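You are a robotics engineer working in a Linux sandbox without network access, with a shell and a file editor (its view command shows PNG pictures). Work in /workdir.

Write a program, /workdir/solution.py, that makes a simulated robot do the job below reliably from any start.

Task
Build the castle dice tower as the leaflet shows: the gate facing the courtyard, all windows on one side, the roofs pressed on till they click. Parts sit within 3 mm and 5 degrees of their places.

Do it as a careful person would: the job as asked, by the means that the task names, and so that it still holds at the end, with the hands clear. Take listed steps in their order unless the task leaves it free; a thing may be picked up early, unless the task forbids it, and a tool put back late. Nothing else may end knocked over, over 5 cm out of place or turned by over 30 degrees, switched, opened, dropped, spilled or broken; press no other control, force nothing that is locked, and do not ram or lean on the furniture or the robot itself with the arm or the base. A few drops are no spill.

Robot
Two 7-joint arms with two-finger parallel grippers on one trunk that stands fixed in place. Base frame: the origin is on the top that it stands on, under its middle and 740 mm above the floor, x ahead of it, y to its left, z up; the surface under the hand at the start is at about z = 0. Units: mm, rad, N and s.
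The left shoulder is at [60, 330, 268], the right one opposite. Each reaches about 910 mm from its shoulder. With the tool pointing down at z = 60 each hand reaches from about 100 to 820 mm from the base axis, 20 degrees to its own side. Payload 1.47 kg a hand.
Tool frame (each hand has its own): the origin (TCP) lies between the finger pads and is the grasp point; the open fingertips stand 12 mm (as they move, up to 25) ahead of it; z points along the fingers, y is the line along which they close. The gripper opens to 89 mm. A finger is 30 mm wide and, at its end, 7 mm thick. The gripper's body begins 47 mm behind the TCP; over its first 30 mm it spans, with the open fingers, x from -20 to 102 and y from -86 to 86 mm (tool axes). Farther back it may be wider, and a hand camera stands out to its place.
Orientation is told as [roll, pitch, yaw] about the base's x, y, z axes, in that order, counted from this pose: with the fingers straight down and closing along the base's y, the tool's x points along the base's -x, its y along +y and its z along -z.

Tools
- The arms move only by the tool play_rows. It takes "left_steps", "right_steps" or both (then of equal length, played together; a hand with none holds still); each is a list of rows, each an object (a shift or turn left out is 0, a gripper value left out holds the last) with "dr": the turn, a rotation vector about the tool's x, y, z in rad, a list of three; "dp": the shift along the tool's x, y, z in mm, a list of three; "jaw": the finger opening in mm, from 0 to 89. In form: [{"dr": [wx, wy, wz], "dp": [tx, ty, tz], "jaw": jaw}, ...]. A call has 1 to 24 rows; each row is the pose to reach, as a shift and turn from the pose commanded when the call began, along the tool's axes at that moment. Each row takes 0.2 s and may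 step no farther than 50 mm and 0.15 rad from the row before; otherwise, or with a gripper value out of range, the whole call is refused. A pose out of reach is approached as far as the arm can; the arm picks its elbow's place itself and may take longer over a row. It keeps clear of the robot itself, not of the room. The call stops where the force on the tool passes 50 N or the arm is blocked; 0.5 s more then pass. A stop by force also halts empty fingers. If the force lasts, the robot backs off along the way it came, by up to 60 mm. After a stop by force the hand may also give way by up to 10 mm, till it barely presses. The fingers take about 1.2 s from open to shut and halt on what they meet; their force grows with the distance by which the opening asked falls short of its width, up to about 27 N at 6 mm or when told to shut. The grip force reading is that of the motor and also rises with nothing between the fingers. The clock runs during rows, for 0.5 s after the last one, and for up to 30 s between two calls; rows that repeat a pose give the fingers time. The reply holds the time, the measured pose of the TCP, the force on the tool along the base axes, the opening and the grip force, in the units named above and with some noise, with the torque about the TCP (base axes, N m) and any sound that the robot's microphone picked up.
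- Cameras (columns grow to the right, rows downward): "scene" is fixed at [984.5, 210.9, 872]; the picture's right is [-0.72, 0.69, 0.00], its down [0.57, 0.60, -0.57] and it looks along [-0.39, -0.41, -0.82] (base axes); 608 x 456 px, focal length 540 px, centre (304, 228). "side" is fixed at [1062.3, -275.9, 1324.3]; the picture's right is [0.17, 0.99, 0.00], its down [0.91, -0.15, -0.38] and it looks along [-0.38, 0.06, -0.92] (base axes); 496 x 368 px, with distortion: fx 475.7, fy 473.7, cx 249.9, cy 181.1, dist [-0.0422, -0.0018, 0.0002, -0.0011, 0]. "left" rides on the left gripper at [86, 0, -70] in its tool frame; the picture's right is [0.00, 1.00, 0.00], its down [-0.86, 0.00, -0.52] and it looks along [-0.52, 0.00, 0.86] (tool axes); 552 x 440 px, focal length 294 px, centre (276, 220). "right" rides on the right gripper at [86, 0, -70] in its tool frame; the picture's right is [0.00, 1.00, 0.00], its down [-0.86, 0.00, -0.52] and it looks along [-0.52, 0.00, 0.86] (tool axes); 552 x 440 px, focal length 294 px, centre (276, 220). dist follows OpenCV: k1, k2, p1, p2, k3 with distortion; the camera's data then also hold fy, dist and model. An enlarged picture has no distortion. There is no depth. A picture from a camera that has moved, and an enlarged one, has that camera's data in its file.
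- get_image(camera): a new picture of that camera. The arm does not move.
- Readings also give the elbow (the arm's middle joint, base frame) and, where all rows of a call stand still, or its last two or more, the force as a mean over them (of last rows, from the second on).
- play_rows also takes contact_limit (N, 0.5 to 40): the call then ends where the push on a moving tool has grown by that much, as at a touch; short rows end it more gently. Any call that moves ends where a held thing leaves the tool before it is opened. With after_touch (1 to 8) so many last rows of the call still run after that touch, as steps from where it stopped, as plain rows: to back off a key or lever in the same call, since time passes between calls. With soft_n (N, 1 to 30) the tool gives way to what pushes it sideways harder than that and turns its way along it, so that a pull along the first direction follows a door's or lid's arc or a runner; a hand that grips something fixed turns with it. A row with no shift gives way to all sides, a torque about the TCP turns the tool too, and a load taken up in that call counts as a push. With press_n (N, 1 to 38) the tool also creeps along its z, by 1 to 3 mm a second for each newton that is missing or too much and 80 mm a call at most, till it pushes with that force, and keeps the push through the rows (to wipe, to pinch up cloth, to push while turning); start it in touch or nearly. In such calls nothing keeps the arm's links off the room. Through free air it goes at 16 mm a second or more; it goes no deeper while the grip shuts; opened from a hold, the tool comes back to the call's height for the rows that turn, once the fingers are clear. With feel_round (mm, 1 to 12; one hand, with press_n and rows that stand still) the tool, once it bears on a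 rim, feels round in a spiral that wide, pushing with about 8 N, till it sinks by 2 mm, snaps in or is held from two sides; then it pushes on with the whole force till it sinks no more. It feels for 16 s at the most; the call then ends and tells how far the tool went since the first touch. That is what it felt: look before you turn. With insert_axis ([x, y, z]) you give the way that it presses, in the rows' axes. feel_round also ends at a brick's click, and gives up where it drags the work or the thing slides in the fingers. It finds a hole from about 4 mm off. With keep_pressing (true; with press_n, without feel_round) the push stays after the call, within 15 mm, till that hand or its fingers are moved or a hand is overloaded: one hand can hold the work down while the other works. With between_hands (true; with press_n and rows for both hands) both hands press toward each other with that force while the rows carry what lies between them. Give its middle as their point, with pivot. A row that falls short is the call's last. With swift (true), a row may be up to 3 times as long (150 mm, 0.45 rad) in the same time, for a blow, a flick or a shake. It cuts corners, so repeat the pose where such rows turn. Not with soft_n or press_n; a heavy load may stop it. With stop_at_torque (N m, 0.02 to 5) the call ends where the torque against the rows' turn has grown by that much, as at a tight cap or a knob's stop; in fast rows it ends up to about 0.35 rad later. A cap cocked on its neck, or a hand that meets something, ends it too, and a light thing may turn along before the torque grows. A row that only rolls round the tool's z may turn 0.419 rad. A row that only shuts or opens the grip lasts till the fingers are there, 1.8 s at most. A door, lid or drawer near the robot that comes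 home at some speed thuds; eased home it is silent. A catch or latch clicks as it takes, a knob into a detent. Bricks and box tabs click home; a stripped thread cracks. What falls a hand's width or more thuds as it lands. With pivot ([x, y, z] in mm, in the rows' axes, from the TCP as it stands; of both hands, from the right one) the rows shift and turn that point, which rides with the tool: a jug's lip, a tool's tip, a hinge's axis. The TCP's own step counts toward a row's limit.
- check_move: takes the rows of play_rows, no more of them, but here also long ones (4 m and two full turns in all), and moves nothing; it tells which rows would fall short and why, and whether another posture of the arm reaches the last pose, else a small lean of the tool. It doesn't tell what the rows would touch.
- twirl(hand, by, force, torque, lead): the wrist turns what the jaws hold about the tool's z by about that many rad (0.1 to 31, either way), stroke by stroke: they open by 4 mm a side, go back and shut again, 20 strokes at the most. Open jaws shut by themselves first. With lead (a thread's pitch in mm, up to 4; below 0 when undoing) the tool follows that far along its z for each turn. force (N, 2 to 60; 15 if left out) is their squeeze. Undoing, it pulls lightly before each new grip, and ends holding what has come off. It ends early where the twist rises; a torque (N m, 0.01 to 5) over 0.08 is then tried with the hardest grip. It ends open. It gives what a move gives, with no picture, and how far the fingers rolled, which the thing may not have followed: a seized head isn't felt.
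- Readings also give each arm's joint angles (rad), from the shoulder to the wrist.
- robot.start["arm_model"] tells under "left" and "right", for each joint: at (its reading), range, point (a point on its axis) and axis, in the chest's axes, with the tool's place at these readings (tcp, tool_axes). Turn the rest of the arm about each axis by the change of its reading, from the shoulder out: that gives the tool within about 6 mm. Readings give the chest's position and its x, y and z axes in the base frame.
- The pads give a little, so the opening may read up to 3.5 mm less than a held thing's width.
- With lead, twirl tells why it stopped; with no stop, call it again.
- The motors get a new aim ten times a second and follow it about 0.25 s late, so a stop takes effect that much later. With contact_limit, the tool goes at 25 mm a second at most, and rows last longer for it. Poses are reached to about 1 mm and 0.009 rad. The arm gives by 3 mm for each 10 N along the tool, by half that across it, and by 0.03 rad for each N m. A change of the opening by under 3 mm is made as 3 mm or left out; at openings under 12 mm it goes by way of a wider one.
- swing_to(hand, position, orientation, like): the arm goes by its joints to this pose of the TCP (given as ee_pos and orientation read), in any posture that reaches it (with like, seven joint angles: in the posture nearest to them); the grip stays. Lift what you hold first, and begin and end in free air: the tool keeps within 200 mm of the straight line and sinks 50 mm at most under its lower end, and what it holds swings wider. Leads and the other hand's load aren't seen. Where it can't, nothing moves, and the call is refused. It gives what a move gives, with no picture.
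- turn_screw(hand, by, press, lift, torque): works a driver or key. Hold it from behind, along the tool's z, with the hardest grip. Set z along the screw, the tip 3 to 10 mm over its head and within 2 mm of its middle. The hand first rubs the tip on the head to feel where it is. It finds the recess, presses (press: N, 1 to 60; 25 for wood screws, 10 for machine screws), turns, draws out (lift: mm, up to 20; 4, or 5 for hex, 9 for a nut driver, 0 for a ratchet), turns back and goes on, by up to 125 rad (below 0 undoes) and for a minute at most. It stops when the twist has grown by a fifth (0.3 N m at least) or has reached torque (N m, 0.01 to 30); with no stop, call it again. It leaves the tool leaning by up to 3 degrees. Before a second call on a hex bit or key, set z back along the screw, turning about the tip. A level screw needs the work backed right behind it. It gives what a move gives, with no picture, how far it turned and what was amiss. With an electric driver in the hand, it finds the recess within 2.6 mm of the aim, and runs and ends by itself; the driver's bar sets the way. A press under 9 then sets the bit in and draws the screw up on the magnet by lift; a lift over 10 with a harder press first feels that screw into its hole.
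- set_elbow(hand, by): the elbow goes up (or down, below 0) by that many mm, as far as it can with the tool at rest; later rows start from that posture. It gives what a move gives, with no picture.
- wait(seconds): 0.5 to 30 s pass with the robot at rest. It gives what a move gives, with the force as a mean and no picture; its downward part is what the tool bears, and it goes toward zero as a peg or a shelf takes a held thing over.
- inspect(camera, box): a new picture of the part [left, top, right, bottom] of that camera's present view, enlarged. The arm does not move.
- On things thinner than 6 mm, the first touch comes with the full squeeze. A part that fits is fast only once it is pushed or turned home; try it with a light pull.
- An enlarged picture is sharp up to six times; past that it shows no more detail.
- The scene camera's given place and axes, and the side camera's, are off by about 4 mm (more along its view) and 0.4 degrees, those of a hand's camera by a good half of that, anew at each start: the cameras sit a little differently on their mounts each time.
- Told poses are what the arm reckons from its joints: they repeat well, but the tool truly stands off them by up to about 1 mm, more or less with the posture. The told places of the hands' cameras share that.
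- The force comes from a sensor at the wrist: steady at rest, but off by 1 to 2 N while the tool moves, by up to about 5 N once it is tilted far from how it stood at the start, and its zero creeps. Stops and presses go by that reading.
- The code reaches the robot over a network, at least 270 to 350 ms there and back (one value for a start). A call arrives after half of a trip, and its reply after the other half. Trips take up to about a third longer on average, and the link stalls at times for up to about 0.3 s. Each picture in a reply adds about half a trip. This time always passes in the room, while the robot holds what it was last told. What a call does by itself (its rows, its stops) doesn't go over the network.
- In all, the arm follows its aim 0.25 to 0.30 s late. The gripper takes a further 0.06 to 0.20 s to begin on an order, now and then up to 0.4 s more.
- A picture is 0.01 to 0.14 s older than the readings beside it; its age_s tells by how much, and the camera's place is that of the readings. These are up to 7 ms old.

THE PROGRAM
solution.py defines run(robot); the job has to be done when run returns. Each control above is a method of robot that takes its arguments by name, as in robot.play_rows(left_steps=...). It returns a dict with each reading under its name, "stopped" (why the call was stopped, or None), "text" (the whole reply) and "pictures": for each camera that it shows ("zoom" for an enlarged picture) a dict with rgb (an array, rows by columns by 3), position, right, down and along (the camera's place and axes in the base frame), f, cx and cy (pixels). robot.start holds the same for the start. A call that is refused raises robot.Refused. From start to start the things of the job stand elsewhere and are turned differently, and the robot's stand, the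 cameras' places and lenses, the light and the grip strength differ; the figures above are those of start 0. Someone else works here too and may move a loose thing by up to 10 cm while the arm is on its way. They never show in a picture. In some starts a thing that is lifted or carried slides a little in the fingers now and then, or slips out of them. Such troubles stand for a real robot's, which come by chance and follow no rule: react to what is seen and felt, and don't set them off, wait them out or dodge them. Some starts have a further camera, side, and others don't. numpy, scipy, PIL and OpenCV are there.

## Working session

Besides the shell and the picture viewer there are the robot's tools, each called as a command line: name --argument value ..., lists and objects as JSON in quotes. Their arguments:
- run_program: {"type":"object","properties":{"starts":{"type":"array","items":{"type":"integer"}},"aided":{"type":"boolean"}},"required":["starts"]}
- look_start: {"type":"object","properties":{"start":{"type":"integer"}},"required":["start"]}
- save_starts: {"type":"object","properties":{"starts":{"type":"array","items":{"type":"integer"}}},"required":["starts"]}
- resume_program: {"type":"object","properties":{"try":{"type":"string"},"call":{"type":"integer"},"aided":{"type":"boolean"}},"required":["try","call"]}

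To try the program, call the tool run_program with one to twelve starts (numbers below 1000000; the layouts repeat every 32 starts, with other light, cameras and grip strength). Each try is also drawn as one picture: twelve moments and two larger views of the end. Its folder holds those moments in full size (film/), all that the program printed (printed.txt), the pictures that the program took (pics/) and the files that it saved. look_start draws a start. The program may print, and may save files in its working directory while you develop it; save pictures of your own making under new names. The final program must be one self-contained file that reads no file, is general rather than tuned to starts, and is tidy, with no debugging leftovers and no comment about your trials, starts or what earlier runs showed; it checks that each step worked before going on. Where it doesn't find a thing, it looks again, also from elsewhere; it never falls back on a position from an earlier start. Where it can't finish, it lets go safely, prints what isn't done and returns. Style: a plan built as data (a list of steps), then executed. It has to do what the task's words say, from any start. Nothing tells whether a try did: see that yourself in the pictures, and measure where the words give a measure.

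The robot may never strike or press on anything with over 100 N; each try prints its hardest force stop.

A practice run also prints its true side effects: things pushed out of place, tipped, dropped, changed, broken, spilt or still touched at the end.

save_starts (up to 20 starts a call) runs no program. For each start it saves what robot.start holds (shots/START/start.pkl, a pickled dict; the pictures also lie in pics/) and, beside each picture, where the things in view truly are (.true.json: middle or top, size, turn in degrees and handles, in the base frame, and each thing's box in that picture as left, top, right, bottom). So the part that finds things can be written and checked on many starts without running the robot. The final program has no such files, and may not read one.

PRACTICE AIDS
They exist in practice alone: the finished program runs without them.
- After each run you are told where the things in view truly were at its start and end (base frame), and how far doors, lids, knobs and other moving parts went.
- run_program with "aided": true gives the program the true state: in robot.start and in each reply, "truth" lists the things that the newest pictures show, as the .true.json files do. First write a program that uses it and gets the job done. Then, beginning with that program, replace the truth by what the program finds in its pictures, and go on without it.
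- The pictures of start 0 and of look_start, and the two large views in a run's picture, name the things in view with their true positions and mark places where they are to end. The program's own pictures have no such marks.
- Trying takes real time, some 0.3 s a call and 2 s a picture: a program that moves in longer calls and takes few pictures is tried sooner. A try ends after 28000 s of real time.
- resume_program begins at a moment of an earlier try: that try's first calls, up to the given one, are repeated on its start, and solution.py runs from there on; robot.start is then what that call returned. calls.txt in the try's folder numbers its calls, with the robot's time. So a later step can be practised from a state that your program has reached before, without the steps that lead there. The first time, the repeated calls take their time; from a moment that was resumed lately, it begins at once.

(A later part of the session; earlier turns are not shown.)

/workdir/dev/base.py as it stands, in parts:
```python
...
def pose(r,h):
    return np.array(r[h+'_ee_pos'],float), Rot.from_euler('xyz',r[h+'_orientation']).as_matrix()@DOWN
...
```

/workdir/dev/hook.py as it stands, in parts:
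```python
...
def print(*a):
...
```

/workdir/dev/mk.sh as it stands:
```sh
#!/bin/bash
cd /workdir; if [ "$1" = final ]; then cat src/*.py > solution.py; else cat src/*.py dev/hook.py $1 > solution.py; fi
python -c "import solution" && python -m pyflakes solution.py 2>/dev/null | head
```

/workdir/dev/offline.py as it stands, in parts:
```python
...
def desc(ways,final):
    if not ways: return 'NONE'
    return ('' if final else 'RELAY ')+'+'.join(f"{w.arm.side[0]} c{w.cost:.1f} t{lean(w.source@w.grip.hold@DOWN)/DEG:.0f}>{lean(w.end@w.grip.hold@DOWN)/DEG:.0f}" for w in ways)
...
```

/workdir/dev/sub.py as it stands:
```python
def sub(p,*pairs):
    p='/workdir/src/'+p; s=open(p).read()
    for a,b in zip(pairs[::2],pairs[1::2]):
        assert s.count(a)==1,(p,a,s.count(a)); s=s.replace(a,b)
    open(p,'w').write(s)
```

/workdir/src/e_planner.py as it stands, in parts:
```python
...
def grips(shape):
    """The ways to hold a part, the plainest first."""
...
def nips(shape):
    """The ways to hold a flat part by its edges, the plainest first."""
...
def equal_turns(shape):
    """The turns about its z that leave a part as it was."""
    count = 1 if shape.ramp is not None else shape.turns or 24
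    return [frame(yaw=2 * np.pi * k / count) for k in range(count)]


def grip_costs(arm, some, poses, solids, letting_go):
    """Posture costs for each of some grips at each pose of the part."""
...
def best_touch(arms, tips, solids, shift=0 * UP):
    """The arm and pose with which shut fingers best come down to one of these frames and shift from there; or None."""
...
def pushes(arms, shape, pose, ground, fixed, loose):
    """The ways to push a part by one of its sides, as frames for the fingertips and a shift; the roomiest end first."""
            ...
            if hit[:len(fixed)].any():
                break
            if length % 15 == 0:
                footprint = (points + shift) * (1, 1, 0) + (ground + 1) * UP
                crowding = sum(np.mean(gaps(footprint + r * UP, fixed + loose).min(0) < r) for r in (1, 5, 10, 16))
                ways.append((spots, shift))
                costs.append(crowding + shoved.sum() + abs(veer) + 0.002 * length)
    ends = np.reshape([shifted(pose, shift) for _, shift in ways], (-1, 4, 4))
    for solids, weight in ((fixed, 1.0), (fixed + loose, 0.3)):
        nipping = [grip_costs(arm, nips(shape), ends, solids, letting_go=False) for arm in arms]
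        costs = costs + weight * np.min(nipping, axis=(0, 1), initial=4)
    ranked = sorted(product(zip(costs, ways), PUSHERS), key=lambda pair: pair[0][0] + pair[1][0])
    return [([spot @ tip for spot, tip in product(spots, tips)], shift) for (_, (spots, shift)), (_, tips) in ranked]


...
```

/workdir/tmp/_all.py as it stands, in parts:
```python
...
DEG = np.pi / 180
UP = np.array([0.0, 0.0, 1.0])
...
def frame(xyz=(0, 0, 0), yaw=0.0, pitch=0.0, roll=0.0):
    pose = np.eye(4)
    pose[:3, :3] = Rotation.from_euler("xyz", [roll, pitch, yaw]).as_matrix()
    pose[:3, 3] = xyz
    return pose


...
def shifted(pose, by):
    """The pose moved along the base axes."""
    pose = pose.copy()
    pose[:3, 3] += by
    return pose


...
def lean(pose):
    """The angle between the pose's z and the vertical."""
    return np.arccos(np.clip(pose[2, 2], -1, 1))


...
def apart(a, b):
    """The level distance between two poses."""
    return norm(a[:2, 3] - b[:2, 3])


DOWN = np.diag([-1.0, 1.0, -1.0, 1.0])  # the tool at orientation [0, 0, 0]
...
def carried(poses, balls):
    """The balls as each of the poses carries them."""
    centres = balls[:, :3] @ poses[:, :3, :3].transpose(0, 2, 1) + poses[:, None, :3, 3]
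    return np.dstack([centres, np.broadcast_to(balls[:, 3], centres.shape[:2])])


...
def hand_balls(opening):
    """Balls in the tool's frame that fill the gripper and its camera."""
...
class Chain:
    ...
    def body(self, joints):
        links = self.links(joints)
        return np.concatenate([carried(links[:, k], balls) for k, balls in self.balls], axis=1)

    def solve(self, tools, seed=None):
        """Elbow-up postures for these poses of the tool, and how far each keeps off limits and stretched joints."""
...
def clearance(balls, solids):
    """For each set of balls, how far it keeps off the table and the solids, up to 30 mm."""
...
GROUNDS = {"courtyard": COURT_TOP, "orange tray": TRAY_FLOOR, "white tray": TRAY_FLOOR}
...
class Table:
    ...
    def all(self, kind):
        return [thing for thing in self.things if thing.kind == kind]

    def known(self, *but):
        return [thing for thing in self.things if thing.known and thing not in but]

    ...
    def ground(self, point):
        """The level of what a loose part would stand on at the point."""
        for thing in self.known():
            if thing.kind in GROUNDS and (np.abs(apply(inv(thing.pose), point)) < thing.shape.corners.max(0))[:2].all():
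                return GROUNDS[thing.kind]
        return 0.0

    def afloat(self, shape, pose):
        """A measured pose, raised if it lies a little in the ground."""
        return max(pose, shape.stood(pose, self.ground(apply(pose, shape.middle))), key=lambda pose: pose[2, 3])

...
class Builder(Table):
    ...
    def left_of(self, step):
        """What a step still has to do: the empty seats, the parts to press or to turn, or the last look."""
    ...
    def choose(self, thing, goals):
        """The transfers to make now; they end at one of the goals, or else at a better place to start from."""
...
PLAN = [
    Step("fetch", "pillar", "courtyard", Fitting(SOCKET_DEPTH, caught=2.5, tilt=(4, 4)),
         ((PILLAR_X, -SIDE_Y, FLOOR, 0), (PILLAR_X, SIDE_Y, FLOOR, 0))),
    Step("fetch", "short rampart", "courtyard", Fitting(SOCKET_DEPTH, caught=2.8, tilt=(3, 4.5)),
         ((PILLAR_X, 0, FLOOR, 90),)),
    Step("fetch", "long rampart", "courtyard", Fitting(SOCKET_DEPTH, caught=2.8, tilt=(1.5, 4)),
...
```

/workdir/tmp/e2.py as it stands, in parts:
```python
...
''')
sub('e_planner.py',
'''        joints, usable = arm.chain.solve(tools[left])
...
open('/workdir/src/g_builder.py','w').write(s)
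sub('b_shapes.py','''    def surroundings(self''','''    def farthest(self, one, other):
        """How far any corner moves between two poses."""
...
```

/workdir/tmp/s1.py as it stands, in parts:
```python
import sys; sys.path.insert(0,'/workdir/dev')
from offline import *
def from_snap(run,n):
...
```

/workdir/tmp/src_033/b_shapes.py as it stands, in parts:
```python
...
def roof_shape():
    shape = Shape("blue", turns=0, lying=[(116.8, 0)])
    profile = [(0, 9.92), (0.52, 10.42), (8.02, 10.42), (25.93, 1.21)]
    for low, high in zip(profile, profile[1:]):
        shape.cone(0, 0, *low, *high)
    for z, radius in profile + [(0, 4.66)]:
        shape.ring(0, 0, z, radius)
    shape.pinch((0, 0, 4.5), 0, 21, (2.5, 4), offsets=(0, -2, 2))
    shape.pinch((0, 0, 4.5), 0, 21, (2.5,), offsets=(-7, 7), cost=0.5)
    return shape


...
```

```bash
cd /workdir; cat > tmp/e.py <<'E'
import sys; sys.path.insert(0,'/workdir/dev')
from sub import sub
sub('e_planner.py',
'''    for solids, weight in ((fixed, 1.0), (fixed + loose, 0.3)):
        nipping = [grip_costs(arm, nips(shape), ends, solids, letting_go=False) for arm in arms]
        costs = costs + weight * np.min(nipping, axis=(0, 1), initial=4)
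''','''    plain = [replace(grip, hold=turn @ grip.hold) for grip, turn in product(grips(shape)[:2], equal_turns(shape))]
    for solids, weight in ((fixed, 1.0), (fixed + loose, 0.3)):
        taking = [grip_costs(arm, nips(shape) + plain, ends, solids, letting_go=False) for arm in arms]
        costs = costs + weight * np.min(taking, axis=(0, 1), initial=4)
''')
E
python tmp/e.py; cat > tmp/s3.py <<'E'
import sys; sys.path.insert(0,'/workdir/tmp')
from s1 import *
import warnings; warnings.simplefilter('ignore')
for d in ((-2,2,0),(-6,6,0),(-15,10,0),(0,30,0)):
    b,log=from_snap('033_start129',245)
    t=min([x for x in b.all('roof')],key=lambda x:x.pose[0,3]); t.pose=shifted(t.pose,d)
    step=PLAN[7]
    goals=[b.courtyard.pose@seat@turn for seat in b.left_of(step) for turn in equal_turns(t.shape)]
    for k in range(3):
        t0=time.time(); ways=b.choose(t,goals); print(d,t.pose[:3,3],desc(ways,ways and min(apart(ways[-1].end,g) for g in goals)<1),round(time.time()-t0),flush=True)
        if ways: break
        t0=time.time()
        loose=[p for p in b.known(t) if p.seat is None and p.kind not in GROUNDS]; t.known=False
        for tips,shift in pushes(b.arms,t.shape,t.pose,b.ground(t.middle),b.solids(*loose),[(p.shape,p.pose) for p in loose]):
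            touch=best_touch(b.arms,tips,b.solids(),shift)
            if touch: print('  push',shift,touch[0].side,lean(touch[1]@DOWN)/DEG,round(time.time()-t0)); t.pose=shifted(t.pose,shift); break
        else: print('  no push'); break
        t.known=True
E
OMP_NUM_THREADS=1 python tmp/s3.py
```

```text
(-2, 2, 0) [185.74 222.66   2.84] NONE 130
  push [  5.4  -59.76   0.  ] right 28.64788975654118 34
(-2, 2, 0) [191.14 162.9    2.84] r c0.5 t0>0 0
(-6, 6, 0) [181.74 226.66   2.84] NONE 137
  push [  5.4  -59.76   0.  ] right 28.64788975654118 37
(-6, 6, 0) [187.14 166.9    2.84] r c0.5 t0>0 0
(-15, 10, 0) [172.74 230.66   2.84] NONE 158
Still running in the background as job /tmp/bash_jobs.1000/543fc94096b1 (pid 11142).
```

```bash
cd /workdir; kill -- -$(cat /tmp/bash_jobs.1000/543fc94096b1/pid); cat > tmp/s4.py <<'E'
import sys; sys.path.insert(0,'/workdir/tmp')
from s1 import *
import warnings; warnings.simplefilter('ignore')
b,log=from_snap('033_start129',245)
t=min([x for x in b.all('roof')],key=lambda x:x.pose[0,3]); pose=b.afloat(t.shape,shifted(t.pose,(-2,2,0)))
sol=b.solids(t)
for arm in b.arms:
  rows=[]
  for g in grips(t.shape):
    tilt=lean(g.hold@DOWN)/DEG
    if tilt>50 or g.slack<6 or g.hold[1,1]<0: continue
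    tools=pose@np.array(equal_turns(t.shape))@g.hold
    hb=hand_balls(g.opening)
    gs=np.min([clearance(carried(frame(h*UP)@tools,hb),sol)-m for h,m in((0,0),(20,0),(55,2))],0)
    gt=np.min([clearance(carried(frame(h*UP)@tools+frame(100*UP)*0,hb),arm.twin)-m for h,m in((55,2),)],0)
    j,lee=arm.chain.solve(tools); ja,la=arm.chain.solve(frame(55*UP)@tools)
    room=np.minimum(clearance(arm.chain.body(j),sol+arm.twin),clearance(arm.chain.body(ja),sol+arm.twin)+10)
    for k in range(24):
        sc=min(gs[k]-1,gt[k]-1,room[k],(min(lee[k],la[k])-.2)*50)
        rows.append((sc,f'tilt{tilt:.0f} off{inv(g.hold)[0,3]:.0f} k{k} gs{gs[k]:.1f} gt{gt[k]:.1f} room{room[k]:.1f} lee{min(lee[k],la[k]):.2f} {j[k]}'))
  rows.sort(key=lambda r:-r[0]); print(arm.side); print('\n'.join(f'{s:.1f} {r}' for s,r in rows[:22]))
E
OMP_NUM_THREADS=1 python tmp/s4.py
```

```text
left
-2.2 tilt30 off9 k9 gs-1.2 gt28.0 room30.0 lee0.21 [ 0.73 -0.12  0.    2.84 -0.02  0.94 -0.02]
-2.2 tilt30 off9 k10 gs-1.2 gt28.0 room30.0 lee0.20 [ 0.63 -0.12  0.    2.85  0.08  0.94  0.06]
-2.2 tilt30 off9 k8 gs-1.2 gt28.0 room30.0 lee0.20 [ 0.83 -0.13  0.    2.85 -0.12  0.93 -0.1 ]
-2.2 tilt30 off9 k11 gs-1.2 gt28.0 room30.0 lee0.18 [ 0.53 -0.14  0.    2.87  0.18  0.93  0.14]
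-2.2 tilt30 off9 k7 gs-1.2 gt28.0 room30.0 lee0.17 [ 0.92 -0.15  0.    2.88 -0.23  0.92 -0.18]
-2.4 tilt38 off10 k10 gs-1.4 gt28.0 room30.0 lee0.32 [0.62 0.02 0.   2.73 0.08 1.04 0.05]
-2.4 tilt38 off10 k8 gs-1.4 gt28.0 room30.0 lee0.31 [ 0.85  0.02  0.    2.74 -0.13  1.04 -0.08]
-2.4 tilt38 off10 k11 gs-1.4 gt28.0 room30.0 lee0.30 [0.5  0.01 0.   2.75 0.18 1.03 0.11]
-2.4 tilt38 off10 k7 gs-1.4 gt28.0 room30.0 lee0.28 [ 0.96 -0.01  0.    2.77 -0.23  1.02 -0.14]
-2.4 tilt38 off10 k12 gs-1.4 gt28.0 room30.0 lee0.26 [ 0.39 -0.03  0.    2.79  0.29  1.01  0.17]
-2.4 tilt38 off10 k13 gs-1.4 gt28.0 room30.0 lee0.20 [ 0.28 -0.07  0.    2.85  0.4   0.98  0.23]
-2.4 tilt38 off10 k5 gs-1.4 gt28.0 room30.0 lee0.17 [ 1.18 -0.1   0.    2.88 -0.46  0.96 -0.26]
-2.4 tilt38 off-10 k17 gs-1.4 gt28.0 room30.0 lee0.17 [ 1.18 -0.1   0.    2.88 -0.46  0.96  2.89]
-2.6 tilt30 off9 k12 gs-1.2 gt28.0 room30.0 lee0.15 [ 0.44 -0.17  0.    2.9   0.29  0.91  0.23]
-2.8 tilt38 off-10 k1 gs-1.4 gt28.0 room30.0 lee0.14 [ 0.28 -0.07  0.    2.85  0.4   0.98 -2.91]
-3.1 tilt30 off-9 k0 gs-1.2 gt28.0 room30.0 lee0.14 [ 0.44 -0.17  0.    2.9   0.29  0.91 -2.92]
-3.4 tilt30 off4 k9 gs-2.4 gt28.0 room30.0 lee0.22 [ 0.73 -0.09  0.    2.83 -0.02  0.93 -0.02]
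-3.4 tilt30 off4 k10 gs-2.4 gt28.0 room30.0 lee0.22 [ 0.63 -0.1   0.    2.83  0.08  0.93  0.06]
-3.4 tilt30 off4 k8 gs-2.4 gt28.0 room30.0 lee0.21 [ 0.83 -0.1   0.    2.84 -0.12  0.92 -0.1 ]
-3.5 tilt30 off4 k11 gs-2.5 gt28.0 room30.0 lee0.20 [ 0.53 -0.11  0.    2.85  0.18  0.92  0.14]
-3.5 tilt30 off4 k7 gs-2.5 gt28.0 room30.0 lee0.18 [ 0.93 -0.13  0.    2.87 -0.23  0.91 -0.17]
-3.5 tilt30 off4 k12 gs-2.5 gt28.0 room30.0 lee0.16 [ 0.43 -0.15  0.    2.89  0.28  0.9   0.22]
right
-0.2 tilt8 off1 k6 gs0.9 gt0.8 room13.6 lee0.21 [1.34 0.52 0.   1.98 0.07 0.51 2.84]
-0.3 tilt15 off8 k11 gs0.7 gt2.4 room30.0 lee0.73 [1.27 0.6  0.   1.81 0.37 0.78 1.24]
-0.3 tilt15 off8 k7 gs0.7 gt2.1 room24.6 lee0.33 [1.34 0.5  0.   2.05 0.35 0.38 2.31]
-0.3 tilt15 off8 k12 gs0.7 gt5.5 room27.6 lee0.83 [1.27 0.64 0.   1.73 0.32 0.88 1.03]
-0.3 tilt15 off8 k6 gs0.7 gt5.5 room25.4 lee0.26 [1.35 0.49 0.   2.09 0.2  0.31 2.71]
-0.3 tilt15 off8 k13 gs0.7 gt6.3 room21.9 lee0.92 [1.27 0.68 0.   1.66 0.26 0.97 0.82]
-0.3 tilt8 off-1 k6 gs0.7 gt1.7 room15.0 lee0.21 [1.34 0.52 0.   1.99 0.07 0.51 2.83]
-0.3 tilt8 off-1 k13 gs0.7 gt1.0 room11.3 lee0.80 [1.3  0.63 0.   1.74 0.15 0.85 0.92]
-0.3 tilt8 off1 k1 gs0.7 gt0.8 room11.2 lee0.80 [ 1.3   0.63  0.    1.74  0.15  0.85 -2.22]
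-0.5 tilt15 off8 k10 gs0.7 gt0.5 room30.0 lee0.63 [1.28 0.57 0.   1.88 0.41 0.68 1.46]
-0.7 tilt15 off8 k8 gs0.7 gt0.3 room28.9 lee0.42 [1.32 0.52 0.   2.01 0.42 0.47 1.98]
-1.0 tilt8 off-6 k9 gs0.0 gt0.2 room27.7 lee0.57 [1.3  0.55 0.   1.92 0.2  0.62 1.91]
-1.0 tilt8 off-6 k10 gs0.0 gt0.2 room26.6 lee0.63 [1.3  0.57 0.   1.88 0.2  0.68 1.64]
-1.0 tilt8 off-6 k8 gs0.0 gt0.2 room26.9 lee0.52 [1.31 0.53 0.   1.96 0.17 0.57 2.2 ]
-1.0 tilt8 off-6 k11 gs0.0 gt0.2 room23.5 lee0.69 [1.29 0.59 0.   1.82 0.19 0.74 1.39]
-1.0 tilt8 off-6 k7 gs0.0 gt0.2 room24.0 lee0.47 [1.33 0.52 0.   1.99 0.13 0.52 2.5 ]
-1.0 tilt8 off-6 k12 gs0.0 gt3.3 room20.2 lee0.75 [1.29 0.62 0.   1.77 0.17 0.8  1.15]
-1.0 tilt8 off-6 k6 gs0.0 gt4.0 room18.6 lee0.21 [1.34 0.51 0.   2.01 0.07 0.5  2.83]
-1.0 tilt8 off-6 k13 gs0.0 gt4.6 room14.9 lee0.80 [1.3  0.64 0.   1.72 0.15 0.85 0.91]
-1.0 tilt8 off6 k1 gs0.0 gt2.0 room14.8 lee0.80 [ 1.3   0.64  0.    1.72  0.15  0.85 -2.23]
-1.0 tilt8 off6 k17 gs0.0 gt1.3 room10.0 lee0.44 [ 1.35  0.51  0.    2.02 -0.01  0.49  0.02]
-1.2 tilt8 off-1 k12 gs0.7 gt-0.2 room15.9 lee0.74 [1.3  0.61 0.   1.78 0.18 0.79 1.15]
```

```bash
cd /workdir; cat > tmp/e.py <<'E'
import sys; sys.path.insert(0,'/workdir/dev')
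from sub import sub
sub('b_shapes.py','''21, (2.5,), offsets=(-7, 7), cost=0.5)''','''21, (2.5, 1.2), offsets=(-7, 7), cost=0.5)''')
E
python tmp/e.py; sed -i 's/for d in ((-2,2,0),(-6,6,0),(-15,10,0),(0,30,0)):/for d in ((0,0,0),(-2,2,0),(-4,4,0),(-6,6,0)):/' tmp/s3.py; OMP_NUM_THREADS=1 timeout 500 python tmp/s3.py
```

```text
(0, 0, 0) [187.74 220.66   2.84] r c2.1 t7>7 4
(-2, 2, 0) [185.74 222.66   2.84] r c2.4 t15>15 7
(-4, 4, 0) [183.74 224.66   2.84] r c2.6 t15>15 9
(-6, 6, 0) [181.74 226.66   2.84] r c2.9 t15>15 12
```

```bash
cd /workdir && dev/mk.sh && wc -l solution.py src/* && python -c "import ast;ast.parse(open('solution.py').read())" && ls runs | tail -5
```

```text
  2440 solution.py
    95 src/a_head.py
   374 src/b_shapes.py
   427 src/c_vision.py
   247 src/d_arm.py
   295 src/e_planner.py
   342 src/f_table.py
   479 src/g_builder.py
  4699 total
033_start146
033_start148
033_start149
033_start153
033_start156
```

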